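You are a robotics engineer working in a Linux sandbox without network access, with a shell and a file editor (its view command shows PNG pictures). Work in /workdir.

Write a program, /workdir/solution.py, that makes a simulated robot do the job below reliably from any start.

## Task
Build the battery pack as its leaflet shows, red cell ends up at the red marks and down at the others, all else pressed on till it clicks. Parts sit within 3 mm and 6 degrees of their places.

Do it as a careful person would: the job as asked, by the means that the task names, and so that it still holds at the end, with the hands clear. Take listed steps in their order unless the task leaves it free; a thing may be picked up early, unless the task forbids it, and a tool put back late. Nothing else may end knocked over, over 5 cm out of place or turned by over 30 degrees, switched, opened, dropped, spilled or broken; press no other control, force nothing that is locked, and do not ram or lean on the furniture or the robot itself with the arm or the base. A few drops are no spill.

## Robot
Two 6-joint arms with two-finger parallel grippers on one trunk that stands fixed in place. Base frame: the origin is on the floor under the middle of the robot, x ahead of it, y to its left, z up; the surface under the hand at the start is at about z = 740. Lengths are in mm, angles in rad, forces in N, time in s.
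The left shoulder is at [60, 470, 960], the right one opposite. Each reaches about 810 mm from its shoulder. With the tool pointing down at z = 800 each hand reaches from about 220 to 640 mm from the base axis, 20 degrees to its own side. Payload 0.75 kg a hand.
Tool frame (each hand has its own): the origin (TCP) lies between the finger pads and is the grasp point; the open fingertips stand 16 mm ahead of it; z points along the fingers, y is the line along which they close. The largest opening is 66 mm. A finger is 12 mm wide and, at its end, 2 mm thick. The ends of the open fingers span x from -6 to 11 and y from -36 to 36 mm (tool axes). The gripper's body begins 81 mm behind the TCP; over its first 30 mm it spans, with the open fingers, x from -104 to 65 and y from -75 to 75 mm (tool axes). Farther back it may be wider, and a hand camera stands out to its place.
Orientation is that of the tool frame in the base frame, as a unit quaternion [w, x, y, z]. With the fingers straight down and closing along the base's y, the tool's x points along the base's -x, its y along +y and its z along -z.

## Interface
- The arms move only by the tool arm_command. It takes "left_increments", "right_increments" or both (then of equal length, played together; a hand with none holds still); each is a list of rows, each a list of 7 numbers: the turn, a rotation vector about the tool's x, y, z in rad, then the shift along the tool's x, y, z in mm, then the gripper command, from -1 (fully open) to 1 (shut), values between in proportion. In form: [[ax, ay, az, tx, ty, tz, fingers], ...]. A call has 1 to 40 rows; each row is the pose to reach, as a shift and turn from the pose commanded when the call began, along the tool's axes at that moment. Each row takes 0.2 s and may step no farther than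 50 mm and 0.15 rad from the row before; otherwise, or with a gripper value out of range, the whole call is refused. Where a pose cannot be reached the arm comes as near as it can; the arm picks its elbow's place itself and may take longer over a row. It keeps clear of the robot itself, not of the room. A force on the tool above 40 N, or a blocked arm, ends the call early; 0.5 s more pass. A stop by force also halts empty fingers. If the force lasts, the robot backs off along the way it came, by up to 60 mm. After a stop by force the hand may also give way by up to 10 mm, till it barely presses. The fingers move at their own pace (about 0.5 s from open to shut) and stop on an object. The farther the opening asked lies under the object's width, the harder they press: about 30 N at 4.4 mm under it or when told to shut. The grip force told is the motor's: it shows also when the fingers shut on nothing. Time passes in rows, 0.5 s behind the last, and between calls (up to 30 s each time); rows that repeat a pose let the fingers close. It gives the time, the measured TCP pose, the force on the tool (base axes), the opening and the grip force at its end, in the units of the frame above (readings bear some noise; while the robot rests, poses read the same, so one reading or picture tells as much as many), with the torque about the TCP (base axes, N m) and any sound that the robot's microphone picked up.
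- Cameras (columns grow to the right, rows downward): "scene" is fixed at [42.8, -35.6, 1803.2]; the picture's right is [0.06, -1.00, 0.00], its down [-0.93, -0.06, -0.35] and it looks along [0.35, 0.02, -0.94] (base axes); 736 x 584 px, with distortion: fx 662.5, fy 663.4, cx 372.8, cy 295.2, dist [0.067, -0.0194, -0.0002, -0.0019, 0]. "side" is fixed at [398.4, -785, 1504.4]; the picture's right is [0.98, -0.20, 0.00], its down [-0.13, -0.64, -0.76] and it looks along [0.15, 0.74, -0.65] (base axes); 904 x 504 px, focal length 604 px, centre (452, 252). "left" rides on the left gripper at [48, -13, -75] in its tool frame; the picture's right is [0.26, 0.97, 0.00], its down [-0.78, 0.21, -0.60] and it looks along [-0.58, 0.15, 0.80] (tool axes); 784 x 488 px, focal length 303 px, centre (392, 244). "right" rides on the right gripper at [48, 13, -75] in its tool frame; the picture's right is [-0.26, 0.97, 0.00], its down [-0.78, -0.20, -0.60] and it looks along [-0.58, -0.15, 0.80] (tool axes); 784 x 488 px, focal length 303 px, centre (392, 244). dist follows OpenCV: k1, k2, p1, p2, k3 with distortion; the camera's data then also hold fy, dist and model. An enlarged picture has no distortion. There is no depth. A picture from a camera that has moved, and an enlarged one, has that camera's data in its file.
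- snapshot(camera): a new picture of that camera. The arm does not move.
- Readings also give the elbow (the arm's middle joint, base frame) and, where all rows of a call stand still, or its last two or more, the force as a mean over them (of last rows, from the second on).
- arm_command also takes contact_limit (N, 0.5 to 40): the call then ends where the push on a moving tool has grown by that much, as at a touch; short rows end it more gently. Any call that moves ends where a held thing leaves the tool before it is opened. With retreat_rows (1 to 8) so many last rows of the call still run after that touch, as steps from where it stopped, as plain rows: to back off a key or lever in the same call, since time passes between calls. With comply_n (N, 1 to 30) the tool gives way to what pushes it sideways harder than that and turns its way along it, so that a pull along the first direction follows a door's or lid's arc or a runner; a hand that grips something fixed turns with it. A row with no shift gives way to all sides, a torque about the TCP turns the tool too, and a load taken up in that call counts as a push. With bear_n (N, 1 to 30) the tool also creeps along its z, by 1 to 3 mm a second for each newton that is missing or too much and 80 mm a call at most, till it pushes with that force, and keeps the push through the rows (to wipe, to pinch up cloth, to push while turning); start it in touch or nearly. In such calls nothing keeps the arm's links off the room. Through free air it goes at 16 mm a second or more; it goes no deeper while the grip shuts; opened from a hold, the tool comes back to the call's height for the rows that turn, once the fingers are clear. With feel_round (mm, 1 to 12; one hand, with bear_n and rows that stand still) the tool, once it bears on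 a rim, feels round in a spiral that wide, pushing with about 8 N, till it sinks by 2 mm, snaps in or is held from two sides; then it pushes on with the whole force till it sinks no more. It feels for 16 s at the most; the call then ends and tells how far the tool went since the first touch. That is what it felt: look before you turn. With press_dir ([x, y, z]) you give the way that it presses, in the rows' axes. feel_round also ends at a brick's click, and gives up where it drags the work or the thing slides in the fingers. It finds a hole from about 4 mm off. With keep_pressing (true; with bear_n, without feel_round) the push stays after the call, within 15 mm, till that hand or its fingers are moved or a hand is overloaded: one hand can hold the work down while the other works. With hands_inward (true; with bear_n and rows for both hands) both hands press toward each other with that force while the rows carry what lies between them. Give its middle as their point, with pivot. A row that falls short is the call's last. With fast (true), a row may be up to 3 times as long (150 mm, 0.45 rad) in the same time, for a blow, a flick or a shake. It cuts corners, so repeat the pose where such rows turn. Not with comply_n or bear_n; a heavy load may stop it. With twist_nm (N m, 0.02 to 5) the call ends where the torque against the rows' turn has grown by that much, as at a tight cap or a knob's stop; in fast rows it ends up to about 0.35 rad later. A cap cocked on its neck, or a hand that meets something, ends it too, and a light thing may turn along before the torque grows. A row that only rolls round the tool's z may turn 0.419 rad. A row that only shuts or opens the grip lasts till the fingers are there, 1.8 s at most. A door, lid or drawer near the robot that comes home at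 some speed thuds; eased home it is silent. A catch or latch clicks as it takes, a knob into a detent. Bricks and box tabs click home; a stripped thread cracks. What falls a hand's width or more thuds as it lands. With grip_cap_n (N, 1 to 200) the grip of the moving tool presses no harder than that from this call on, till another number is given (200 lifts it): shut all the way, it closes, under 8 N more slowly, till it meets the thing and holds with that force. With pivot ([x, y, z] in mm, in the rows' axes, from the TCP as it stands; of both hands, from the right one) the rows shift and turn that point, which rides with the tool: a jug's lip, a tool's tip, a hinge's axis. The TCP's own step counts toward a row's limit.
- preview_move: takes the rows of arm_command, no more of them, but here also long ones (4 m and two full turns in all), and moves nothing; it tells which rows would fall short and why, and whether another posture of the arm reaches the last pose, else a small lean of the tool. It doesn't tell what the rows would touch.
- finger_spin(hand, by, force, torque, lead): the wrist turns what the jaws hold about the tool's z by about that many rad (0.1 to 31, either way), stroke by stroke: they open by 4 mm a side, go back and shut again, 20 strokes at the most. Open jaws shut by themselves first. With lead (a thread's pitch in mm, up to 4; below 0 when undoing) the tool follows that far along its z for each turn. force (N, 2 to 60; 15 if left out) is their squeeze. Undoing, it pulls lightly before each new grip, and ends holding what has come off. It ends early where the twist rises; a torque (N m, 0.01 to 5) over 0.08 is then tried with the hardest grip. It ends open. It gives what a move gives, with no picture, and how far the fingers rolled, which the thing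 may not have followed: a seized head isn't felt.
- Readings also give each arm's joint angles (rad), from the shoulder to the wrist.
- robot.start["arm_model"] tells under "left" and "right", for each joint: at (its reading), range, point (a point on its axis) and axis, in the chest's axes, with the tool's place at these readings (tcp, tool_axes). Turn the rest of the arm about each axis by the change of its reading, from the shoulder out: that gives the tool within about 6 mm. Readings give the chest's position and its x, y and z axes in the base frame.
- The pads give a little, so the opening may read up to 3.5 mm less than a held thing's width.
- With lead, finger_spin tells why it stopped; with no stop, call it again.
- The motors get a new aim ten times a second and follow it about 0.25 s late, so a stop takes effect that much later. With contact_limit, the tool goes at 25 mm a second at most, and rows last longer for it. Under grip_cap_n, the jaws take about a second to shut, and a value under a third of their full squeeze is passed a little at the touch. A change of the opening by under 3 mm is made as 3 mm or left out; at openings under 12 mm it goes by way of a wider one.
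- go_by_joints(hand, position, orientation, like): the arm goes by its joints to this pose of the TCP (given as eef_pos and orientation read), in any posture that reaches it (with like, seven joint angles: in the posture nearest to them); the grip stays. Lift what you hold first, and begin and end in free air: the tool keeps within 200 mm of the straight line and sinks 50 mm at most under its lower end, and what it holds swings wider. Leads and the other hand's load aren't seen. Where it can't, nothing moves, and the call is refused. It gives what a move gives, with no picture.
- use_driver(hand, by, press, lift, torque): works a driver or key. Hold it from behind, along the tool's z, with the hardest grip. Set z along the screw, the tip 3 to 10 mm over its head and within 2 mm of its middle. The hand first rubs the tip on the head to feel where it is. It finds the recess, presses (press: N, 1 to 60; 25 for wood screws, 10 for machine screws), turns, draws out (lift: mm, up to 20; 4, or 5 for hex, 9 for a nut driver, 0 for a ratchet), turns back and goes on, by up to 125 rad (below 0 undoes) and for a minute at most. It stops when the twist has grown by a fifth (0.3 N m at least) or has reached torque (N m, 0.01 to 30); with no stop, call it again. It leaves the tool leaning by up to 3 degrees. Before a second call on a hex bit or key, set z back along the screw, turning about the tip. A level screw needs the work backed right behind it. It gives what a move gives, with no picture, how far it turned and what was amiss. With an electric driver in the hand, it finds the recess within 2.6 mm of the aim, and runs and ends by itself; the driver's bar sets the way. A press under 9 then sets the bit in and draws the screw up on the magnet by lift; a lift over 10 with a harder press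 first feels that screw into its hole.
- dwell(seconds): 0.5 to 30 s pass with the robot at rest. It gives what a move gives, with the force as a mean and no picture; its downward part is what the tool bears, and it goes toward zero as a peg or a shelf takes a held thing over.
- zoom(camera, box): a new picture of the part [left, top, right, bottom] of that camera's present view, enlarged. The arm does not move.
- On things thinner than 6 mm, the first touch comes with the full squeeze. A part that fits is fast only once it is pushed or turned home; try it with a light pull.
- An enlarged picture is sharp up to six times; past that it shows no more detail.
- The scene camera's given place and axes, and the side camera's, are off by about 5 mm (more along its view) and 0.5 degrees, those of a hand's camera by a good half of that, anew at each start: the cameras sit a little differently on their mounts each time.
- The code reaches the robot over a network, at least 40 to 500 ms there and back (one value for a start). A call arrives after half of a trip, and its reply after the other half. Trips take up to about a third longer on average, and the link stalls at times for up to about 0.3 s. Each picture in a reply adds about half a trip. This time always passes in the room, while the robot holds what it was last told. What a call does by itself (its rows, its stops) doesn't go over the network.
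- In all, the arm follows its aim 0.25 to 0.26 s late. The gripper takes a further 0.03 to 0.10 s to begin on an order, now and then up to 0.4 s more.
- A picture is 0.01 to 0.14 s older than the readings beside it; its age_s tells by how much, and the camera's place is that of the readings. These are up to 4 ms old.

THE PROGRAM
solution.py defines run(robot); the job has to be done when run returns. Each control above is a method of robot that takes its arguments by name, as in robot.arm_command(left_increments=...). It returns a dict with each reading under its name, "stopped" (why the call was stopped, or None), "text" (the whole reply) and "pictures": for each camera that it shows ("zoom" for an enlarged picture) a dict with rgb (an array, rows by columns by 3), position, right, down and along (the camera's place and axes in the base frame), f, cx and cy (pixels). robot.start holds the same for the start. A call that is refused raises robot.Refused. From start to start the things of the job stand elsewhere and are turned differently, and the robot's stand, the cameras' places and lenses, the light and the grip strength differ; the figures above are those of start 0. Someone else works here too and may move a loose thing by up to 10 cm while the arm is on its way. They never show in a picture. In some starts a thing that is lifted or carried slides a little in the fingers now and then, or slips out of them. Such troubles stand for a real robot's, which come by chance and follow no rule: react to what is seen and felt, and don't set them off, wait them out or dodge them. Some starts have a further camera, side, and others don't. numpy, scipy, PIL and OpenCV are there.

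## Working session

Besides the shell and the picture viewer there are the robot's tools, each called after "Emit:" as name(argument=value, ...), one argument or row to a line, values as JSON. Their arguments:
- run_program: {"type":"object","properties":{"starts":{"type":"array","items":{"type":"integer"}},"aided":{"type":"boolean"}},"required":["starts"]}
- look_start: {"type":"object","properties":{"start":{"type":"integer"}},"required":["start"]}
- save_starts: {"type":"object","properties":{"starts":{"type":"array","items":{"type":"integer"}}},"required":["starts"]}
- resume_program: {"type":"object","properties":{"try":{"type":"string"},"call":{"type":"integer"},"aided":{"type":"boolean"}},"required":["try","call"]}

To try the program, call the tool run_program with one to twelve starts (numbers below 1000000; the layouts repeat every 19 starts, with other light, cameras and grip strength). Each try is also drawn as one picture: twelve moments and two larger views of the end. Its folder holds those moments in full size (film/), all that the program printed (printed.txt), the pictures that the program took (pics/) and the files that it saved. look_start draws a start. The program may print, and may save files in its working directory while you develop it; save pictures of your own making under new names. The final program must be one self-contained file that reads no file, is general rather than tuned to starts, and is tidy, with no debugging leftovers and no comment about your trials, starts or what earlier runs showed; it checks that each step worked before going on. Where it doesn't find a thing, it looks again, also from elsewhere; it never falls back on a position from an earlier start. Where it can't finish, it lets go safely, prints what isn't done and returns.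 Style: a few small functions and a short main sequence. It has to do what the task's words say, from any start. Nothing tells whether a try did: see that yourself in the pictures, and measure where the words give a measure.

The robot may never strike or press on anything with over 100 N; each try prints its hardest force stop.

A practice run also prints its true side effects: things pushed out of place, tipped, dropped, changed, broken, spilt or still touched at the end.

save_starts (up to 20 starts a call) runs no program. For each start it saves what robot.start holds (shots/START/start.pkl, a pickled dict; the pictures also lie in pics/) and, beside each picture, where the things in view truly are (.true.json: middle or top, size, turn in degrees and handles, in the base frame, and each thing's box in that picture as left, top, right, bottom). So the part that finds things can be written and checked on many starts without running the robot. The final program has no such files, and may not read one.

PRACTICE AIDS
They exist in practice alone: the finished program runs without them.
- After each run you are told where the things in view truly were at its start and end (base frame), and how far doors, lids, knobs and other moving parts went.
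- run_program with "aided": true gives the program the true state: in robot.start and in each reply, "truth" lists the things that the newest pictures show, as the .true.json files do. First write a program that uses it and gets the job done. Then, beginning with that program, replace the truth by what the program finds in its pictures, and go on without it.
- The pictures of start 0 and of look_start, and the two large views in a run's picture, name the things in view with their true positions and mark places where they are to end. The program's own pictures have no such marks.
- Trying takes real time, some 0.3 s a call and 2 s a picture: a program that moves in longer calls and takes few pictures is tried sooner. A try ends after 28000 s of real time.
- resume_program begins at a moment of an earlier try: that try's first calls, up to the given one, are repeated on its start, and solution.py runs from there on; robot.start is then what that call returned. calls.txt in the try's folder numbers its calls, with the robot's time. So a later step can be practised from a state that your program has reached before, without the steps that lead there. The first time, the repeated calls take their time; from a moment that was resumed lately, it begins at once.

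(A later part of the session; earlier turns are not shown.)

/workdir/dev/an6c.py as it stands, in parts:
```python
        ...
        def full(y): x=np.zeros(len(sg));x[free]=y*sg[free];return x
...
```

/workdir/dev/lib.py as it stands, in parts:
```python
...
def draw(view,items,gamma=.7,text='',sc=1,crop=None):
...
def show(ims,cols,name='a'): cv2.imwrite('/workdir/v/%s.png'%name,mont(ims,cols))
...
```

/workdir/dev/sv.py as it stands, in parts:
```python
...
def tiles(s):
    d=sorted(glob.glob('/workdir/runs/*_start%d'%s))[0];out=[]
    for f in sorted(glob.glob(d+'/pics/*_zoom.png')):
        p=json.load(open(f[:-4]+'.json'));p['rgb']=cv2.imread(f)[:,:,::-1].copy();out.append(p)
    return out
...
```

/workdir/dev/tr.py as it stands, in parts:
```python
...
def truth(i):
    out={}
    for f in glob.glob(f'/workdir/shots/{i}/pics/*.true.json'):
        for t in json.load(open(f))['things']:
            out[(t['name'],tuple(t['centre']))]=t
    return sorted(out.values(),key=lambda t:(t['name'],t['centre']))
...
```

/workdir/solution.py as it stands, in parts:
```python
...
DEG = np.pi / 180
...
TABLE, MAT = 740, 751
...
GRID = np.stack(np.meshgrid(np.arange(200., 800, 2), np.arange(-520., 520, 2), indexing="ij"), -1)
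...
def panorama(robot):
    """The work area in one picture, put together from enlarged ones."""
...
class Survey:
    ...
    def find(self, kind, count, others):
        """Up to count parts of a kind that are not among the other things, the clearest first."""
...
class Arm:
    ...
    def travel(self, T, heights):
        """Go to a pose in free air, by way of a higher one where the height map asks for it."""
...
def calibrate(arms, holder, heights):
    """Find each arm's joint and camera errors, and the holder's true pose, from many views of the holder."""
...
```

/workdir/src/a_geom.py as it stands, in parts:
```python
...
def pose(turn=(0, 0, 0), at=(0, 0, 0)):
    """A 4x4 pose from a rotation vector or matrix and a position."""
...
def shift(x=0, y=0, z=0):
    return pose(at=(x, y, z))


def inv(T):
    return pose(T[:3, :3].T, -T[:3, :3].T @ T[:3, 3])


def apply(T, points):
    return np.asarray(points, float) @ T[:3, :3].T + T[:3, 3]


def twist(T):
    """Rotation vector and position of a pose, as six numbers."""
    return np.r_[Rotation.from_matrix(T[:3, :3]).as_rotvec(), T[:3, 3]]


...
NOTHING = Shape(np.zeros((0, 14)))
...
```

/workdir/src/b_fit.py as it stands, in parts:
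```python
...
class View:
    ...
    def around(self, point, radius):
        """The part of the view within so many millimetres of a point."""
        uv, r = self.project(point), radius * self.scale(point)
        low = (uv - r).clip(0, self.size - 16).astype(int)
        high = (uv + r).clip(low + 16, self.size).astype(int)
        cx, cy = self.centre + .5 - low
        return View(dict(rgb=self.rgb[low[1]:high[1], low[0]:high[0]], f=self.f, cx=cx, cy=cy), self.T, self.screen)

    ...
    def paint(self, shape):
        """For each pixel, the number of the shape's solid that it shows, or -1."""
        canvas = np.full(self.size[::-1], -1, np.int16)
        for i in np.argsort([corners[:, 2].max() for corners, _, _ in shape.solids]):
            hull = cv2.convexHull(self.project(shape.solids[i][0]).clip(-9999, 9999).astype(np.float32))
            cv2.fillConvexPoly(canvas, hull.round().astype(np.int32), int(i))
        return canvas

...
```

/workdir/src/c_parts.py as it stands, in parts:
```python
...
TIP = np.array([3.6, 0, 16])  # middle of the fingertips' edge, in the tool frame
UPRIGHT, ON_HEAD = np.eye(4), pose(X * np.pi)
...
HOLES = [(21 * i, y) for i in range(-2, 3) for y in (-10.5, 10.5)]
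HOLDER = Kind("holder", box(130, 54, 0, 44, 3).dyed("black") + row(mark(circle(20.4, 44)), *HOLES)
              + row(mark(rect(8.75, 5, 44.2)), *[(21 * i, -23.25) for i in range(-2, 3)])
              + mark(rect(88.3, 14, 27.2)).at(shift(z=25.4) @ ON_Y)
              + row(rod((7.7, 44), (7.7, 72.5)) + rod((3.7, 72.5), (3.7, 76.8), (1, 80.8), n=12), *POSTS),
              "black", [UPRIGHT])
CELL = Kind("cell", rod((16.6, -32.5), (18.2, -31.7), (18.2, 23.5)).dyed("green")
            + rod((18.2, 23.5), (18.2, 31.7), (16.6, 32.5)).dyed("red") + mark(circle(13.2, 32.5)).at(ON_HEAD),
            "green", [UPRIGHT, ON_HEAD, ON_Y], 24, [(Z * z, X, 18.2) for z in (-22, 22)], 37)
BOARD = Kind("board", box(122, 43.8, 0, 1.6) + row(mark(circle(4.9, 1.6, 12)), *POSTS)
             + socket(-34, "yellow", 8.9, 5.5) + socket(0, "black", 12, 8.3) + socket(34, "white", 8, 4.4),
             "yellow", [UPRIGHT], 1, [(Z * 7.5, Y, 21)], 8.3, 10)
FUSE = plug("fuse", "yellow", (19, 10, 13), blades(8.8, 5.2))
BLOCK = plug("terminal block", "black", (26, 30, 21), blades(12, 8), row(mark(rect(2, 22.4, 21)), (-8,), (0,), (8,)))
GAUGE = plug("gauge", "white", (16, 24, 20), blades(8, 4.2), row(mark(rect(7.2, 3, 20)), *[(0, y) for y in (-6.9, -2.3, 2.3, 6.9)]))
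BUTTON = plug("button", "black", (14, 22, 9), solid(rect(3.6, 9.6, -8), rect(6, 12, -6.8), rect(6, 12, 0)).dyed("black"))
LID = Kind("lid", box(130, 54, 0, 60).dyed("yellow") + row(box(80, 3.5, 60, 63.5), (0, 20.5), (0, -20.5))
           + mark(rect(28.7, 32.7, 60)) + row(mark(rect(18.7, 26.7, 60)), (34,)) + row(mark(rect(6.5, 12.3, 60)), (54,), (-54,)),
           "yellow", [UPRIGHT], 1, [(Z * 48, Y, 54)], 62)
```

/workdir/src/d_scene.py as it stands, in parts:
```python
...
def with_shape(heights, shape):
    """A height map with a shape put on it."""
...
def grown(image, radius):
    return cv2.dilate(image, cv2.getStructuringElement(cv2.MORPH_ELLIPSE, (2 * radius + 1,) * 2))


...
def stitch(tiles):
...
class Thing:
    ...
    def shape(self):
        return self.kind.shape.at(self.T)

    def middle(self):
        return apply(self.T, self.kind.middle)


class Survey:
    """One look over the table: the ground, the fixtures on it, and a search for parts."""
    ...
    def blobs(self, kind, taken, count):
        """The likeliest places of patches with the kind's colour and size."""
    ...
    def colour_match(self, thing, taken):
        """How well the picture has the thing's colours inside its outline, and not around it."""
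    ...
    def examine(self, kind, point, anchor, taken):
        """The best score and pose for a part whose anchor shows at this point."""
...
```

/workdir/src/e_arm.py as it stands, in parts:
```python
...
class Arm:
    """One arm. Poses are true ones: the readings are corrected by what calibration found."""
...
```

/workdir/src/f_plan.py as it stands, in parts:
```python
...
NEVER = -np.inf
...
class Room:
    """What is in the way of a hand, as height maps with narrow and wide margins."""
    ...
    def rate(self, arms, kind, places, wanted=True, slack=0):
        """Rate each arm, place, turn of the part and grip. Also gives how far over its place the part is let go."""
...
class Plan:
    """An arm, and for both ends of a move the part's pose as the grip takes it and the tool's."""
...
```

Emit:
run_program(
  starts=[1,4],
)

```text
start 1: the program ran to its end; ended at 96 s after 57 calls; force stops 0; side effects: none; picture: runs/009_start1/film.png
truly, at the start (base frame, mm): battery cell middle [556.0, 234.0, 783.0], turned -90.0 degrees; battery cell middle [556.0, 90.0, 783.0], turned -90.0 degrees; battery cell middle [469.0, 125.0, 783.0], turned -57.0 degrees; battery cell middle [496.0, 282.0, 783.0], turned -90.0 degrees; battery cell middle [587.0, 132.0, 783.0], turned -63.0 degrees; battery cell middle [452.0, 174.0, 783.0], turned 129.0 degrees; battery cell middle [556.0, 186.0, 783.0], turned -90.0 degrees; battery cell middle [459.0, 17.0, 783.0], turned 123.0 degrees; battery cell middle [556.0, 282.0, 783.0], turned -90.0 degrees; battery cell middle [433.0, 239.0, 783.0], turned -55.0 degrees; protection board middle [466.0, -220.0, 767.0], turned -90.0 degrees; blade fuse middle [280.0, 21.0, 745.0], turned 42.0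 degrees; terminal block middle [381.0, -144.0, 765.0], turned 108.0 degrees; charge gauge middle [391.0, -2.0, 759.0], turned 105.0 degrees; battery lid middle [561.0, -220.0, 781.0], turned -90.0 degrees; release button middle [572.0, 31.0, 758.0], turned 132.0 degrees
truly, at the end (base frame, mm): battery cell middle [556.0, 234.0, 783.0], turned -90.0 degrees; battery cell middle [556.0, 90.0, 783.0], turned -90.0 degrees; battery cell middle [469.0, 125.0, 783.0], turned -57.0 degrees; battery cell middle [496.0, 282.0, 783.0], turned -90.0 degrees; battery cell middle [587.0, 132.0, 783.0], turned -63.0 degrees; battery cell middle [452.0, 174.0, 783.0], turned 129.0 degrees; battery cell middle [556.0, 186.0, 783.0], turned -90.0 degrees; battery cell middle [459.0, 17.0, 783.0], turned 123.0 degrees; battery cell middle [556.0, 282.0, 783.0], turned -90.0 degrees; battery cell middle [433.0, 239.0, 783.0], turned -55.0 degrees; protection board middle [466.0, -220.0, 767.0], turned -90.0 degrees; blade fuse middle [280.0, 21.0, 745.0], turned 42.0 degrees; terminal block middle [381.0, -144.0, 765.0], turned 108.0 degrees; charge gauge middle [391.0, -2.0, 759.0], turned 105.0 degrees; battery lid middle [561.0, -220.0, 781.0], turned -90.0 degrees; release button middle [572.0, 31.0, 758.0], turned 132.0 degrees
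calib 80.81786489486694 95.9 57 [  0.    0.5 -90.3] [499.6 -21.3 753.9] [  0.   0. -90.] [507.7 -29.6 751. ]
[-0.02  0.2   0.01 -0.11  1.14  1.    0.48  0.2   0.12] [ 0.27  1.31 -1.73]
[ 0.31  0.31 -0.37 -0.77  1.39  3.09  0.39  0.01  0.05] [-0.01  1.56 -3.78]
16 [0.18 0.23 0.15 0.19 0.19 0.22] [0.51 0.43 0.29 0.41 0.46 0.38]

start 4: the program ran to its end; ended at 94 s after 52 calls; force stops 0; side effects: none; picture: runs/009_start4/film.png
truly, at the start (base frame, mm): battery cell middle [556.0, 234.0, 783.0], turned -90.0 degrees; battery cell middle [556.0, 90.0, 783.0], turned -90.0 degrees; battery cell middle [496.0, 138.0, 783.0], turned -90.0 degrees; battery cell middle [496.0, 282.0, 783.0], turned -90.0 degrees; battery cell middle [556.0, 138.0, 783.0], turned -90.0 degrees; battery cell middle [520.0, 190.0, 783.0], turned -99.0 degrees; battery cell middle [556.0, 186.0, 783.0], turned -90.0 degrees; battery cell middle [396.0, 111.0, 783.0], turned -160.0 degrees; battery cell middle [556.0, 282.0, 783.0], turned -90.0 degrees; battery cell middle [459.0, 207.0, 783.0], turned -36.0 degrees; protection board middle [466.0, -220.0, 767.0], turned -90.0 degrees; blade fuse middle [614.0, 24.0, 756.0], turned 88.0 degrees; terminal block middle [433.0, -55.0, 765.0], turned -140.0 degrees; charge gauge middle [429.0, 19.0, 759.0], turned 40.0 degrees; battery lid middle [544.0, -290.0, 781.0], turned -76.0 degrees; release button middle [338.0, -310.0, 758.0], turned -121.0 degrees
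truly, at the end (base frame, mm): battery cell middle [556.0, 234.0, 783.0], turned -90.0 degrees; battery cell middle [556.0, 90.0, 783.0], turned -90.0 degrees; battery cell middle [496.0, 138.0, 783.0], turned -90.0 degrees; battery cell middle [496.0, 282.0, 783.0], turned -90.0 degrees; battery cell middle [556.0, 138.0, 783.0], turned -90.0 degrees; battery cell middle [520.0, 190.0, 783.0], turned -99.0 degrees; battery cell middle [556.0, 186.0, 783.0], turned -90.0 degrees; battery cell middle [396.0, 111.0, 783.0], turned -160.0 degrees; battery cell middle [556.0, 282.0, 783.0], turned -90.0 degrees; battery cell middle [459.0, 207.0, 783.0], turned -36.0 degrees; protection board middle [466.0, -220.0, 767.0], turned -90.0 degrees; blade fuse middle [614.0, 24.0, 756.0], turned 88.0 degrees; terminal block middle [433.0, -55.0, 765.0], turned -140.0 degrees; charge gauge middle [429.0, 19.0, 759.0], turned 40.0 degrees; battery lid middle [544.0, -290.0, 781.0], turned -76.0 degrees; release button middle [338.0, -310.0, 758.0], turned -121.0 degrees
calib 81.45408058166504 93.6 52 [  0.5  -1.1 -90. ] [509.6 -27.2 752.5] [  0.    0.  -89.7] [512.  -28.4 751. ]
[-0.82  0.06 -0.09  1.33  0.75 -1.64 -0.04  0.07  0.08] [-0.1  -2.38  2.53]
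[ 0.71  0.05  0.01 -1.13 -0.88  2.13  0.26 -0.06 -0.01] [ 0.09 -1.53  7.23]
16 [0.12 0.14 0.1  0.25 0.2  0.26] [0.3  0.3  0.19 0.59 0.6  0.58]
```

View /workdir/start0/pics/000_side.png

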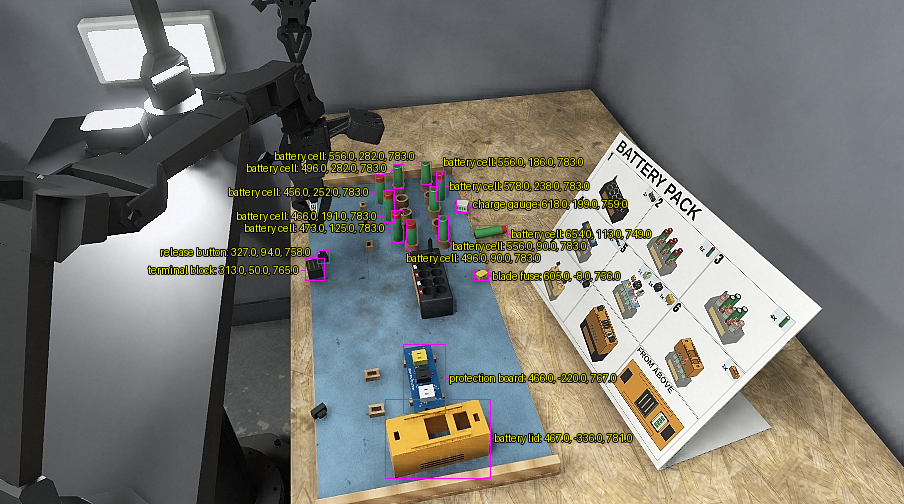

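```bash
cd /workdir && cat runs/009_start1/calls.txt | cut -c1-110 | head -60; ls runs/009_start1/pics | head -40; cat dev/tr.py
```

```text
1 1.9 s go_by_joints
2 4.2 s go_by_joints
3 4.3 s snapshot
4 4.5 s zoom
5 4.7 s zoom
6 5.0 s zoom
7 5.2 s zoom
8 5.3 s zoom
9 5.5 s zoom
10 5.7 s zoom
11 5.9 s zoom
12 6.0 s zoom
13 6.2 s zoom
14 6.4 s zoom
15 6.6 s zoom
16 6.9 s zoom
17 7.0 s zoom
18 7.2 s zoom
19 7.4 s zoom
20 26.6 s go_by_joints
21 26.6 s zoom
22 28.8 s go_by_joints
23 30.6 s go_by_joints
24 30.7 s zoom
25 33.2 s go_by_joints
26 33.3 s zoom
27 37.1 s go_by_joints
28 37.2 s zoom
29 42.0 s go_by_joints
30 42.0 s zoom
31 45.8 s go_by_joints
32 45.9 s zoom
33 49.5 s go_by_joints
34 49.6 s zoom
35 51.8 s go_by_joints
36 53.6 s go_by_joints
37 53.7 s zoom
38 57.2 s go_by_joints
39 60.0 s go_by_joints
40 60.1 s zoom
41 63.5 s go_by_joints
42 63.6 s zoom
43 67.5 s go_by_joints
44 71.0 s go_by_joints
45 71.1 s zoom
46 74.5 s go_by_joints
47 74.6 s zoom
48 77.7 s go_by_joints
49 77.8 s zoom
50 83.2 s go_by_joints
51 83.3 s zoom
52 88.2 s go_by_joints
53 88.3 s zoom
54 90.5 s go_by_joints
55 92.3 s go_by_joints
56 92.5 s zoom
57 95.9 s go_by_joints
000_left.json
000_left.png
000_right.json
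000_right.png
000_scene.json
000_scene.png
000_side.json
000_side.png
003_scene.json
003_scene.png
004_zoom.json
004_zoom.png
005_zoom.json
005_zoom.png
006_zoom.json
006_zoom.png
007_zoom.json
007_zoom.png
008_zoom.json
008_zoom.png
009_zoom.json
009_zoom.png
010_zoom.json
010_zoom.png
011_zoom.json
011_zoom.png
012_zoom.json
012_zoom.png
013_zoom.json
013_zoom.png
014_zoom.json
014_zoom.png
015_zoom.json
015_zoom.png
016_zoom.json
016_zoom.png
017_zoom.json
017_zoom.png
018_zoom.json
018_zoom.png
import json,glob
def truth(i):
    out={}
    for f in glob.glob(f'/workdir/shots/{i}/pics/*.true.json'):
        for t in json.load(open(f))['things']:
            out[(t['name'],tuple(t['centre']))]=t
    return sorted(out.values(),key=lambda t:(t['name'],t['centre']))
if __name__=='__main__':
  for i in range(19):
    T=truth(i)
    print('==',i)
    print(' cells',' '.join('(%d,%d,t%d%s)'%(t['centre'][0],t['centre'][1],t['tilt'],(' yaw%d'%t['yaw'] if t['tilt']==90 else '')) for t in T if 'cell' in t['name']))
    print(' ',' | '.join('%s %s y%d t%d'%(t['name'].split()[-1],[int(c) for c in t['centre']],t['yaw'],t['tilt']) for t in T if 'battery cell' != t['name']))
```

View /workdir/runs/009_start1/film.png

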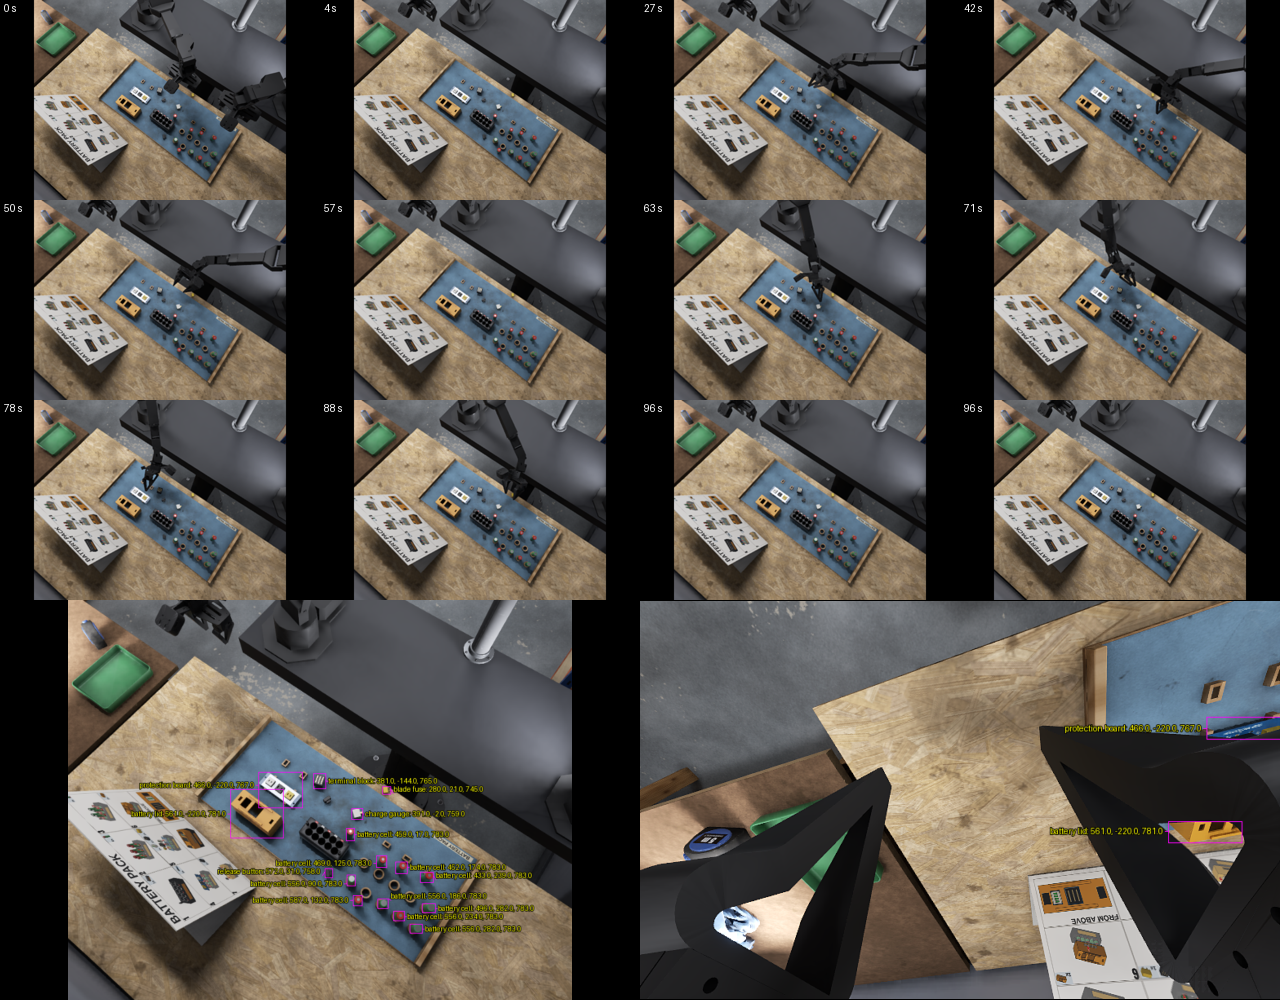

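```bash
cd /workdir && cat dev/sv.py dev/t3.py dev/t3.sh dev/mont.py dev/m.py; python3 -c "
import json;print(json.load(open('shots/1/pics/000_scene.true.json')))" | cut -c1-1500
```

```text
from lib import *
def tiles(s):
    d=sorted(glob.glob('/workdir/runs/*_start%d'%s))[0];out=[]
    for f in sorted(glob.glob(d+'/pics/*_zoom.png')):
        p=json.load(open(f[:-4]+'.json'));p['rgb']=cv2.imread(f)[:,:,::-1].copy();out.append(p)
    return out
def stitch_old(ps):
    f=ps[0]['f'];H,W=ps[0]['rgb'].shape[:2]
    lo=np.min([[-p['cx']*f/p['f'],-p['cy']*f/p['f']] for p in ps],0);hi=np.max([[(W-p['cx'])*f/p['f'],(H-p['cy'])*f/p['f']] for p in ps],0)
    size=(hi-lo).astype(int);rgb=np.zeros((size[1],size[0],3),np.uint8)
    for p in ps:
        k=f/p['f'];M=np.array([[k,0,-lo[0]-.5-k*(p['cx']-.5)],[0,k,-lo[1]-.5-k*(p['cy']-.5)]])
        cv2.warpAffine(p['rgb'],M,tuple(size),rgb,cv2.INTER_LINEAR,cv2.BORDER_TRANSPARENT)
    return dict(ps[0],rgb=rgb,cx=-lo[0],cy=-lo[1])
def plan(v,z=751,k=1.):
    xs=np.arange(740,220,-1/k);ys=np.arange(450,-450,-1/k);P=np.stack(np.broadcast_arrays(xs[:,None],ys[None],z),-1)
    return cv2.remap(v.rgb,v.project(P).astype(np.float32),None,cv2.INTER_LINEAR)
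if __name__=='__main__':
    ps=tiles(19)
    for p in ps[:5]: print({k:v for k,v in p.items() if k!='rgb'})
    ims=[]
    for s in range(19,29):
        v=View(stitch(tiles(s)));print(s,v.T[:3,3],v.scale([500,0,751]),v.size)
        im=cv2.resize(plan(v,k=2),None,fx=.42,fy=.42,interpolation=cv2.INTER_AREA)[:,:,::-1].copy();cv2.putText(im,str(s),(5,20),0,.7,(0,0,255),2);ims.append(im)
    show(ims[:6],2,'a');show(ims[6:],2,'b')
from sv import *
from tr import truth
ims=[];maps=[]
for s in map(int,sys.argv[1:] or range(19,38)):
    t=time.time();p=stitch(tiles(s));S=Survey(p,np.eye(4));things=[];line='%d (%.1f)'%(s,time.time()-t)
    for kind,n in((HOLDER,1),(LID,1),(BOARD,1),(CELL,10),(BLOCK,1),(FUSE,1),(GAUGE,1),(BUTTON,2)):
        t=time.time();f=S.find(kind,n,things);things+=f;line+=' %s%s %s'%(kind.name[:2],'' if len(f)==n else 'MISSING',' '.join('%.2f'%x.score for x in f[-1:]))
    T=truth(s%19);b=[t for t in T if 'board' in t['name']][0]['centre'];d=things[0].T[:3,3]-(514,b[1]+190,751)
    for t in T:
        c=[x for x in things if x.kind.name.split()[-1]==t['name'].split()[-1]]
        if not c: continue
        x=min(c,key=lambda x:norm(x.middle()-d-t['centre']));e=x.middle()-d-t['centre'];tilt=np.degrees(np.arccos(x.T[2,2].clip(-1,1)))
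        yaw=np.degrees(np.arctan2(x.T[1,0],x.T[0,0]))
        if norm(e)>11 or abs(tilt-t['tilt'])>10 or (t['tilt']==0 and x.kind is not CELL and abs((yaw-t['yaw']+10)%(360/len(x.kind.turns))-10)>5): line+=' | %s %.0f t%d'%(t['name'].split()[-1],norm(e),tilt)
    print(line[:200]);S.view.screen=NOTHING;pickle.dump([(x.kind.name,x.T) for x in things],open('/workdir/dev/things%d.pkl'%s,'wb'))
    for x in things:
        if x.kind in(BLOCK,FUSE,GAUGE,BUTTON): ims.append(draw(S.view.around(x.middle(),26),[(x.kind.shape,x.T)],sc=1.3,text=str(s),crop=(x.middle(),64)))
    h=S.fixed
    for x in things: h=with_shape(h,x.shape())
    maps.append(cv2.applyColorMap(((h[::-1,::-1]-735)*3).clip(0,255).astype(np.uint8),cv2.COLORMAP_JET))
show(ims,10,'a%s'%sys.argv[1]);show(maps[:6],3,'b%s'%sys.argv[1])
export OMP_NUM_THREADS=1 OPENBLAS_NUM_THREADS=1; python t3.py $(seq 19 28) > o1 & python t3.py $(seq 29 37) > o2; wait; cat o1 o2; python -c "
import cv2,numpy as np
cv2.imwrite('/workdir/v/a.png',np.vstack([cv2.imread('/workdir/v/a19.png'),cv2.imread('/workdir/v/a29.png')]))"
import sys,pickle,numpy as np,cv2
def mont(ims,cols):
    h=max(i.shape[0] for i in ims);w=max(i.shape[1] for i in ims)
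    rows=(len(ims)+cols-1)//cols
    M=np.zeros((rows*h,cols*w,3),np.uint8)
    for k,i in enumerate(ims):
        M[k//cols*h:k//cols*h+i.shape[0],k%cols*w:k%cols*w+i.shape[1]]=i
    return M
import sys,glob;sys.path.insert(0,'/workdir/dev')
from mont import *
run=glob.glob('/workdir/runs/%03d_*'%int(sys.argv[1]))[0];cols=int(sys.argv[2]);sc=float(sys.argv[3]);ims=[]
for a in sys.argv[4:]:
    f=glob.glob(run+'/pics/%03d_*.png'%int(a))[0];im=cv2.resize(cv2.imread(f),None,fx=sc,fy=sc,interpolation=cv2.INTER_AREA)
    cv2.putText(im,a,(5,20),0,.7,(0,0,255),2);ims.append(im)
cv2.imwrite('/workdir/v/a.png',mont(ims,cols))
{'time_s': 0.0, 'things': [{'name': 'battery cell', 'centre': [556.0, 234.0, 783.0], 'size': [18.0, 18.0, 65.0], 'yaw': -90.0, 'tilt': 0, 'foot_top_z': [751.0, 816.0], 'box': [475, 454, 491, 468]}, {'name': 'battery cell', 'centre': [556.0, 90.0, 783.0], 'size': [18.0, 18.0, 65.0], 'yaw': -90.0, 'tilt': 180, 'foot_top_z': [751.0, 816.0], 'box': [407, 401, 419, 417]}, {'name': 'battery cell', 'centre': [469.0, 125.0, 783.0], 'size': [18.0, 18.0, 65.0], 'yaw': -57.0, 'tilt': 0, 'foot_top_z': [751.0, 816.0], 'box': [450, 373, 465, 390]}, {'name': 'battery cell', 'centre': [496.0, 282.0, 783.0], 'size': [18.0, 18.0, 65.0], 'yaw': -90.0, 'tilt': 180, 'foot_top_z': [751.0, 816.0], 'box': [517, 443, 536, 456]}, {'name': 'battery cell', 'centre': [587.0, 132.0, 783.0], 'size': [18.0, 18.0, 65.0], 'yaw': -63.0, 'tilt': 0, 'foot_top_z': [751.0, 816.0], 'box': [416, 431, 429, 446]}, {'name': 'battery cell', 'centre': [452.0, 174.0, 783.0], 'size': [18.0, 18.0, 65.0], 'yaw': 129.0, 'tilt': 0, 'foot_top_z': [751.0, 816.0], 'box': [478, 382, 495, 399]}, {'name': 'battery cell', 'centre': [556.0, 186.0, 783.0], 'size': [18.0, 18.0, 65.0], 'yaw': -90.0, 'tilt': 180, 'foot_top_z':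 [751.0, 816.0], 'box': [452, 436, 467, 450]}, {'name': 'battery cell', 'centre': [459.0, 17.0, 783.0], 'size': [18.0, 18.0, 65.0], 'yaw': 123.0, 'tilt': 0, 'foot_top_z': [751.0, 816.0], 'box': [406, 333, 418, 351]}, {'name': 'battery cell', 'centre': [556.0, 282.0, 783.0], 'size': [18.0, 18.0, 65.0], 'yaw': -90.0, '
```

```bash
cd /workdir/dev && cat > p1.py <<'E'
from sv import *
from tr import truth
import types
KINDS={k.name:k for k in(HOLDER,LID,BOARD,CELL,BLOCK,FUSE,GAUGE,BUTTON)}
def fake_arms():
    st=pickle.load(open('/workdir/shots/0/start.pkl','rb'));r=types.SimpleNamespace(start=st)
    return [Arm(r,h) for h in('left','right')]
def world(s):
    things=[Thing(KINDS[n],T) for n,T in pickle.load(open('/workdir/dev/things%d.pkl'%s,'rb'))]
    b=[t for t in truth(s%19) if 'board' in t['name']][0]['centre']
    H=pose(Z*-np.pi/2,(511,b[1]+190,751));H0=things[0].T;H0=pose(Z*twist(H0)[2],(*H0[:2,3],751));C=H@inv(H0)
    for t in things: t.T=C@t.T
    things[0].T=H
    return Survey(stitch(tiles(s)),C),things
STEPS=([(CELL,shift(x,y,39.5)) for x,y in HOLES if x%42==0]+[(CELL,shift(x,y,39.5)@ON_HEAD) for x,y in HOLES if x%42]
  +[(BOARD,shift(z=72.5)),(FUSE,shift(-34,0,84.7)),(BLOCK,shift(0,0,84.7)),(GAUGE,shift(34,0,84.7)),(LID,shift(z=44)),(BUTTON,shift(-54,0,104)),(BUTTON,shift(54,0,104))])
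def desc(T): return 'lean%.0f head%.0f cam%s tiltY%.0f'%(np.degrees(np.arccos(-T[2,2])),np.degrees(np.arctan2(T[1,2],T[0,2])),'up' if T[2,0]>.2 else 'dn' if T[2,0]<-.2 else 'side',np.degrees(np.arcsin(T[2,1])))
if __name__=='__main__':
  arms=fake_arms()
  for s in map(int,sys.argv[2:]):
    S,things=world(s);holder=things[0];loose=things[1:];built=[];line='%d:'%(s%19);t0=time.time()
    H=lambda *w: with_shape(S.fixed,sum((t.shape() for t in [holder]+loose+built if t not in w),NOTHING))
    for kind,seat in STEPS:
        goal=holder.T@seat;there,gaps=Room(H()).rate(arms,kind,goal[None],slack=20 if kind is CELL else 2)
        cands=[t for t in loose if t.kind is kind and (kind is not CELL or t.T[2,2]*seat[2,2]>-.5)];plans=[]
        for t in cands:
            here,_=Room(H(t)).rate(arms,kind,t.T[None],wanted=there.max((0,1,2))>NEVER)
            plans.append((Plan(arms,kind,t.T,goal,here[:,0],there[:,0],gaps[0]),t))
        p,t=max(plans,key=lambda x:x[0].score)
        if sys.argv[1]=='v': print(kind.name,p.arm.hand,'%.1f'%p.score,t.middle().round(),'w',p.width,'gap %.0f'%p.gap,desc(p.start@p.grip),'->',desc(p.end@p.grip),apply(p.grip,TIP).round(1),there.max()>NEVER)
        line+=' %s%s%.1f'%(kind.name[:2] if kind is not CELL else '',p.arm.hand[0].upper(),p.score)
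        loose.remove(t);built.append(Thing(kind,goal))
    print(line,'(%.0fs)'%(time.time()-t0))
E
export OMP_NUM_THREADS=1 OPENBLAS_NUM_THREADS=1; python p1.py v 20
```

```text
cell right 7.0 [459.  17. 784.] w 18.2 gap 0 lean30 head29 camdn tiltY0 -> lean30 head45 camdn tiltY0 [ 0.  -2.5 17.7] True
cell left 5.5 [556. 234. 784.] w 18.2 gap 19 lean37 head-97 camup tiltY-1 -> lean38 head-75 camup tiltY0 [ 0. -3. 18.] True
cell left 6.7 [433. 238. 784.] w 18.2 gap 0 lean45 head-103 camup tiltY0 -> lean45 head-15 camup tiltY0 [ 0.  -3.5 18.5] True
cell left 5.4 [452. 173. 784.] w 18.2 gap 19 lean37 head-87 camup tiltY0 -> lean38 head-60 camup tiltY0 [ 0.  3. 18.] True
cell left 5.7 [586. 132. 784.] w 18.2 gap 0 lean37 head-74 camdn tiltY0 -> lean38 head-60 camdn tiltY0 [ 0. -3. 18.] True
cell right 4.7 [469. 125. 784.] w 18.2 gap 19 lean45 head50 camdn tiltY0 -> lean45 head75 camdn tiltY0 [ 0.  -3.5 18.5] True
cell left 5.6 [497. 282. 784.] w 18.2 gap 18 lean28 head-136 camup tiltY-0 -> lean30 head-30 camup tiltY0 [  0.    2.5 -17.7] True
cell left 5.4 [557. 282. 783.] w 18.2 gap 18 lean28 head-114 camup tiltY-1 -> lean30 head-60 camup tiltY0 [  0.    2.5 -17.7] True
cell left 5.3 [557. 186. 784.] w 18.2 gap 19 lean37 head-85 camup tiltY-2 -> lean37 head-30 camup tiltY0 [  0.   3. -18.] True
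cell left 5.2 [557.  90. 784.] w 18.2 gap 19 lean45 head-78 camup tiltY-2 -> lean45 head-30 camup tiltY0 [  0.    3.5 -18.5] True
board right 6.8 [ 465. -219.  767.] w 21 gap 0 lean30 head91 camup tiltY-1 -> lean30 head90 camup tiltY0 [-2.5  0.   3.2] True
fuse left -inf [280.  21. 745.] w 19 gap 0 lean179 head177 camside tiltY0 -> lean90 head0 camup tiltY0 [0.  5.  6.5] True
terminal block right 7.0 [ 381. -144.  765.] w 30 gap 0 lean30 head-71 camup tiltY-0 -> lean30 head90 camup tiltY0 [-2.5  0.   6.2] True
gauge left -inf [391.  -2. 759.] w 16 gap 0 lean90 head49 camside tiltY-89 -> lean90 head0 camup tiltY0 [ 0.  5. 10.] True
lid right 7.0 [ 561. -220.  778.] w 54 gap 0 lean37 head87 camup tiltY2 -> lean38 head90 camup tiltY0 [-3.  0. 44.] True
button right 4.0 [410. -93. 758.] w 22 gap 0 lean45 head70 camdn tiltY0 -> lean45 head90 camup tiltY0 [-1.4  0.   5.9] True
button left -inf [571.  31. 758.] w 14 gap 0 lean90 head43 camside tiltY-90 -> lean90 head0 camup tiltY0 [0.  5.  4.5] True
1: R7.0 L5.5 L6.7 L5.4 L5.7 R4.7 L5.6 L5.4 L5.3 L5.2 boR6.8 fuL-inf teR7.0 gaL-inf liR7.0 buR4.0 buL-inf (4s)
```

```bash
cd /workdir && cat > src/g_job.py <<'E'
# ---------------------------------------------------------------- the job

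STEPS = ([(CELL, shift(x, y, 39.5)) for x, y in HOLES if x % 42 == 0]
         + [(CELL, shift(x, y, 39.5) @ ON_HEAD) for x, y in HOLES if x % 42]
         + [(BOARD, shift(z=72.5)), (FUSE, shift(-34, 0, 84.7)), (BLOCK, shift(0, 0, 84.7)), (GAUGE, shift(34, 0, 84.7)),
            (LID, shift(z=44)), (BUTTON, shift(-54, 0, 104)), (BUTTON, shift(54, 0, 104))])
HIGH_GROUND = np.full(GRID.shape[:2], MAT + 85, np.float32)


def level(T):
    return pose(Z * twist(T)[2], (*T[:2, 3], MAT))


def shapes(things):
    return sum((thing.shape() for thing in things), NOTHING)


class Job:
    def __init__(self, robot):
        self.robot, self.arms = robot, [Arm(robot, "left"), Arm(robot, "right")]
        self.built, self.loose = [], []

    def heights(self, without=None):
        return with_shape(self.survey.fixed, shapes(t for t in [self.holder] + self.built + self.loose if t is not without))

    def other(self, arm):
        return self.arms[arm is self.arms[0]]

    def get_ready(self):
        for arm in self.arms:
            arm.travel(arm.home, HIGH_GROUND)
        survey = Survey(panorama(self.robot), np.eye(4))
        self.holder, = survey.find(HOLDER, 1, [])
        seen = level(self.holder.T)
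        calibrate(self.arms, self.holder, np.maximum(survey.fixed, HIGH_GROUND))
        self.correction = self.holder.T @ inv(seen)
        self.take_stock()

    def take_stock(self):
        self.survey, self.loose = Survey(panorama(self.robot), self.correction), []
        for kind in (LID, BOARD, CELL, BLOCK, FUSE, GAUGE, BUTTON):
            missing = sum(step[0] is kind for step in STEPS) - sum(thing.kind is kind for thing in self.built)
            self.loose += self.survey.find(kind, missing, [self.holder] + self.built + self.loose)
E
cat > dev/head.py <<'E'


# ================= dev
import pickle, time, copy
LOG=[]
class Spy:
    def __init__(s,r,n=0): s.r=r;s.start=r.start;s.Refused=r.Refused;s.n=n
    def __getattr__(s,name):
        def f(**k):
            r=getattr(s.r,name)(**k);s.n+=1;LOG.append((s.n,name,k,{a:b for a,b in r.items() if a!='pictures'}));return r
        return f
np.set_printoptions(suppress=True,linewidth=200,precision=1)
def fmt(T): v=twist(T);return '%s %s'%((v[:3]/DEG).round(1),v[3:].round(1))
KINDS={k.name:k for k in(HOLDER,LID,BOARD,CELL,BLOCK,FUSE,GAUGE,BUTTON)}
def save(job):
    pk=lambda ts:[(t.kind.name,t.T) for t in ts]
    d=dict(n=job.robot.n,arms=[{k:v for k,v in a.__dict__.items() if k in('errors','opening','aim','mount','lens')} for a in job.arms],holder=job.holder.T,built=pk(job.built),loose=pk(job.loose),
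       correction=job.correction,survey={k:getattr(job.survey,k) for k in('ground','fixed','table')})
    pickle.dump(d,open('state%d.pkl'%d['n'],'wb'))
def load(robot,path):
    import types
    d=pickle.load(open(path,'rb'));robot.n=d['n'];job=Job.__new__(Job);job.robot=robot;job.arms=[]
    st=pickle.load(open('/workdir/shots/0/start.pkl','rb'))
    for h,a in zip(('left','right'),d['arms']):
        arm=Arm(types.SimpleNamespace(start=st),h);arm.robot=robot;arm.__dict__.update(a);job.arms.append(arm)
    r=robot.start if 'left_width' in robot.start else robot.r.dwell(seconds=.5)
    if r is not robot.start: robot.n+=1
    for a in job.arms: a.reply=r
    up=lambda ts:[Thing(KINDS[n],T) for n,T in ts]
    job.holder=Thing(HOLDER,d['holder']);job.built=up(d['built']);job.loose=up(d['loose']);job.correction=d['correction'];job.survey=types.SimpleNamespace(**d['survey'])
    return job
def run(robot):
    robot=Spy(robot)
    try: dev_main(robot)
    finally: pickle.dump(LOG,open('log.pkl','wb'))
E
cat > dev/x7.py <<'E'
def dev_main(robot):
    job=Job(robot);job.get_ready();save(job)
    print(robot.n,fmt(job.holder.T),[(t.kind.name[:2],*t.middle().round().astype(int).tolist()) for t in job.loose])
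E
cat > mk.sh <<'E'
cd /workdir; cat src/*.py dev/head.py dev/$1.py > solution.py; python -m py_compile solution.py
E
bash mk.sh x7
```

```text
(no output)
```

Emit:
run_program(
  starts=[1,4],
)

```text
start 1: the program ran to its end; ended at 77 s after 73 calls; force stops 0; side effects: none; picture: runs/010_start1/film.png
truly, at the start (base frame, mm): battery cell middle [556.0, 234.0, 783.0], turned -90.0 degrees; battery cell middle [556.0, 90.0, 783.0], turned -90.0 degrees; battery cell middle [469.0, 125.0, 783.0], turned -57.0 degrees; battery cell middle [496.0, 282.0, 783.0], turned -90.0 degrees; battery cell middle [587.0, 132.0, 783.0], turned -63.0 degrees; battery cell middle [452.0, 174.0, 783.0], turned 129.0 degrees; battery cell middle [556.0, 186.0, 783.0], turned -90.0 degrees; battery cell middle [459.0, 17.0, 783.0], turned 123.0 degrees; battery cell middle [556.0, 282.0, 783.0], turned -90.0 degrees; battery cell middle [433.0, 239.0, 783.0], turned -55.0 degrees; protection board middle [466.0, -220.0, 767.0], turned -90.0 degrees; blade fuse middle [280.0, 21.0, 745.0], turned 42.0 degrees; terminal block middle [381.0, -144.0, 765.0], turned 108.0 degrees; charge gauge middle [391.0, -2.0, 759.0], turned 105.0 degrees; battery lid middle [561.0, -220.0, 781.0], turned -90.0 degrees; release button middle [572.0, 31.0, 758.0], turned 132.0 degrees
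truly, at the end (base frame, mm): battery cell middle [556.0, 234.0, 783.0], turned -90.0 degrees; battery cell middle [556.0, 90.0, 783.0], turned -90.0 degrees; battery cell middle [469.0, 125.0, 783.0], turned -57.0 degrees; battery cell middle [496.0, 282.0, 783.0], turned -90.0 degrees; battery cell middle [587.0, 132.0, 783.0], turned -63.0 degrees; battery cell middle [452.0, 174.0, 783.0], turned 129.0 degrees; battery cell middle [556.0, 186.0, 783.0], turned -90.0 degrees; battery cell middle [459.0, 17.0, 783.0], turned 123.0 degrees; battery cell middle [556.0, 282.0, 783.0], turned -90.0 degrees; battery cell middle [433.0, 239.0, 783.0], turned -55.0 degrees; protection board middle [466.0, -220.0, 767.0], turned -90.0 degrees; blade fuse middle [280.0, 21.0, 745.0], turned 42.0 degrees; terminal block middle [381.0, -144.0, 765.0], turned 108.0 degrees; charge gauge middle [391.0, -2.0, 759.0], turned 105.0 degrees; battery lid middle [561.0, -220.0, 781.0], turned -90.0 degrees; release button middle [572.0, 31.0, 758.0], turned 132.0 degrees
73 [ -0.  -0. -90.] [507.8 -29.8 751. ] [('li', 558, -220, 781), ('bo', 462, -221, 767), ('ce', 429, 240, 784), ('ce', 448, 175, 784), ('ce', 465, 125, 784), ('ce', 455, 17, 784), ('ce', 552, 236, 784), ('ce', 584, 132, 784), ('ce', 492, 284, 784), ('ce', 552, 283, 784), ('ce', 552, 90, 783), ('ce', 553, 187, 784), ('fu', 274, 21, 745), ('ga', 387, -3, 759), ('bu', 568, 31, 758), ('bu', 406, -93, 758)]

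start 4: the program ran to its end; ended at 81 s after 65 calls; force stops 0; side effects: none; picture: runs/010_start4/film.png
truly, at the start (base frame, mm): battery cell middle [556.0, 234.0, 783.0], turned -90.0 degrees; battery cell middle [556.0, 90.0, 783.0], turned -90.0 degrees; battery cell middle [496.0, 138.0, 783.0], turned -90.0 degrees; battery cell middle [496.0, 282.0, 783.0], turned -90.0 degrees; battery cell middle [556.0, 138.0, 783.0], turned -90.0 degrees; battery cell middle [520.0, 190.0, 783.0], turned -99.0 degrees; battery cell middle [556.0, 186.0, 783.0], turned -90.0 degrees; battery cell middle [396.0, 111.0, 783.0], turned -160.0 degrees; battery cell middle [556.0, 282.0, 783.0], turned -90.0 degrees; battery cell middle [459.0, 207.0, 783.0], turned -36.0 degrees; protection board middle [466.0, -220.0, 767.0], turned -90.0 degrees; blade fuse middle [614.0, 24.0, 756.0], turned 88.0 degrees; terminal block middle [433.0, -55.0, 765.0], turned -140.0 degrees; charge gauge middle [429.0, 19.0, 759.0], turned 40.0 degrees; battery lid middle [544.0, -290.0, 781.0], turned -76.0 degrees; release button middle [338.0, -310.0, 758.0], turned -121.0 degrees
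truly, at the end (base frame, mm): battery cell middle [556.0, 234.0, 783.0], turned -90.0 degrees; battery cell middle [556.0, 90.0, 783.0], turned -90.0 degrees; battery cell middle [496.0, 138.0, 783.0], turned -90.0 degrees; battery cell middle [496.0, 282.0, 783.0], turned -90.0 degrees; battery cell middle [556.0, 138.0, 783.0], turned -90.0 degrees; battery cell middle [520.0, 190.0, 783.0], turned -99.0 degrees; battery cell middle [556.0, 186.0, 783.0], turned -90.0 degrees; battery cell middle [396.0, 111.0, 783.0], turned -160.0 degrees; battery cell middle [556.0, 282.0, 783.0], turned -90.0 degrees; battery cell middle [459.0, 207.0, 783.0], turned -36.0 degrees; protection board middle [466.0, -220.0, 767.0], turned -90.0 degrees; blade fuse middle [614.0, 24.0, 756.0], turned 88.0 degrees; terminal block middle [433.0, -55.0, 765.0], turned -140.0 degrees; charge gauge middle [429.0, 19.0, 759.0], turned 40.0 degrees; battery lid middle [544.0, -290.0, 781.0], turned -76.0 degrees; release button middle [338.0, -310.0, 758.0], turned -121.0 degrees
65 [  0.    0.  -89.7] [511.5 -28.6 751. ] [('li', 545, -288, 782), ('bo', 467, -219, 769), ('ce', 457, 209, 784), ('ce', 555, 237, 784), ('ce', 518, 193, 784), ('ce', 556, 141, 784), ('ce', 495, 141, 784), ('ce', 395, 113, 784), ('ce', 555, 286, 784), ('ce', 494, 286, 784), ('ce', 555, 189, 784), ('ce', 556, 93, 784), ('te', 433, -54, 766), ('fu', 614, 27, 756), ('ga', 428, 20, 759), ('bu', 329, -10, 758), ('bu', 339, -310, 758)]
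```

```bash
cd /workdir/dev && cat >> lib.py <<'E'
def rdir(n,s=None): return sorted(glob.glob('/workdir/runs/%03d_*%s'%(n,'' if s is None else 'start%d*'%s)))[0]
def rpic(d,n):
    f=glob.glob(d+'/pics/%03d_*.png'%n)[0];p=json.load(open(f[:-4]+'.json'));p['rgb']=cv2.imread(f)[:,:,::-1].copy();return p
KINDS={k.name:k for k in(HOLDER,LID,BOARD,CELL,BLOCK,FUSE,GAUGE,BUTTON)}
E
cat > q1.py <<'E'
from lib import *
d=rdir(10,1);st=pickle.load(open(d+'/state73.pkl','rb'))
S=Survey(stitch([rpic(d,n) for n in range(58,74)]),st['correction'])
things=[Thing(HOLDER,st['holder'])]+[Thing(KINDS[n],T) for n,T in st['loose'][:12]]
S.view.screen=shapes(things);taken=grown(S.view.paint(S.view.screen),3)>=0
pts,anchor=S.blobs(BLOCK,taken,8);ims=[]
for p in pts[:4]:
    sc,T=S.examine(BLOCK,p,anchor,taken);print(p,sc,S.colour_match(Thing(BLOCK,T),taken),fmt(T))
    ims.append(draw(S.view.around(p,40),[(BLOCK.shape,T)],sc=2))
p=np.array([377,-144,765]);v=S.view.around(p,40);ims.append(draw(v,[],sc=2));print(S.mat_colour,v.rgb[v.size[1]//2-6:v.size[1]//2+7:3,v.size[0]//2].tolist())
show(ims,5)
E
python q1.py
```

```text
Traceback (most recent call last):
  File "/workdir/dev/q1.py", line 3, in <module>
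    S=Survey(stitch([rpic(d,n) for n in range(58,74)]),st['correction'])
                     ~~~~^^^^^
  File "/workdir/dev/lib.py", line 23, in rpic
    f=glob.glob(d+'/pics/%03d_*.png'%n)[0];p=json.load(open(f[:-4]+'.json'));p['rgb']=cv2.imread(f)[:,:,::-1].copy();return p
      ~~~~~~~~~~~~~~~~~~~~~~~~~~~~~~~~~^^^
IndexError: list index out of range
```

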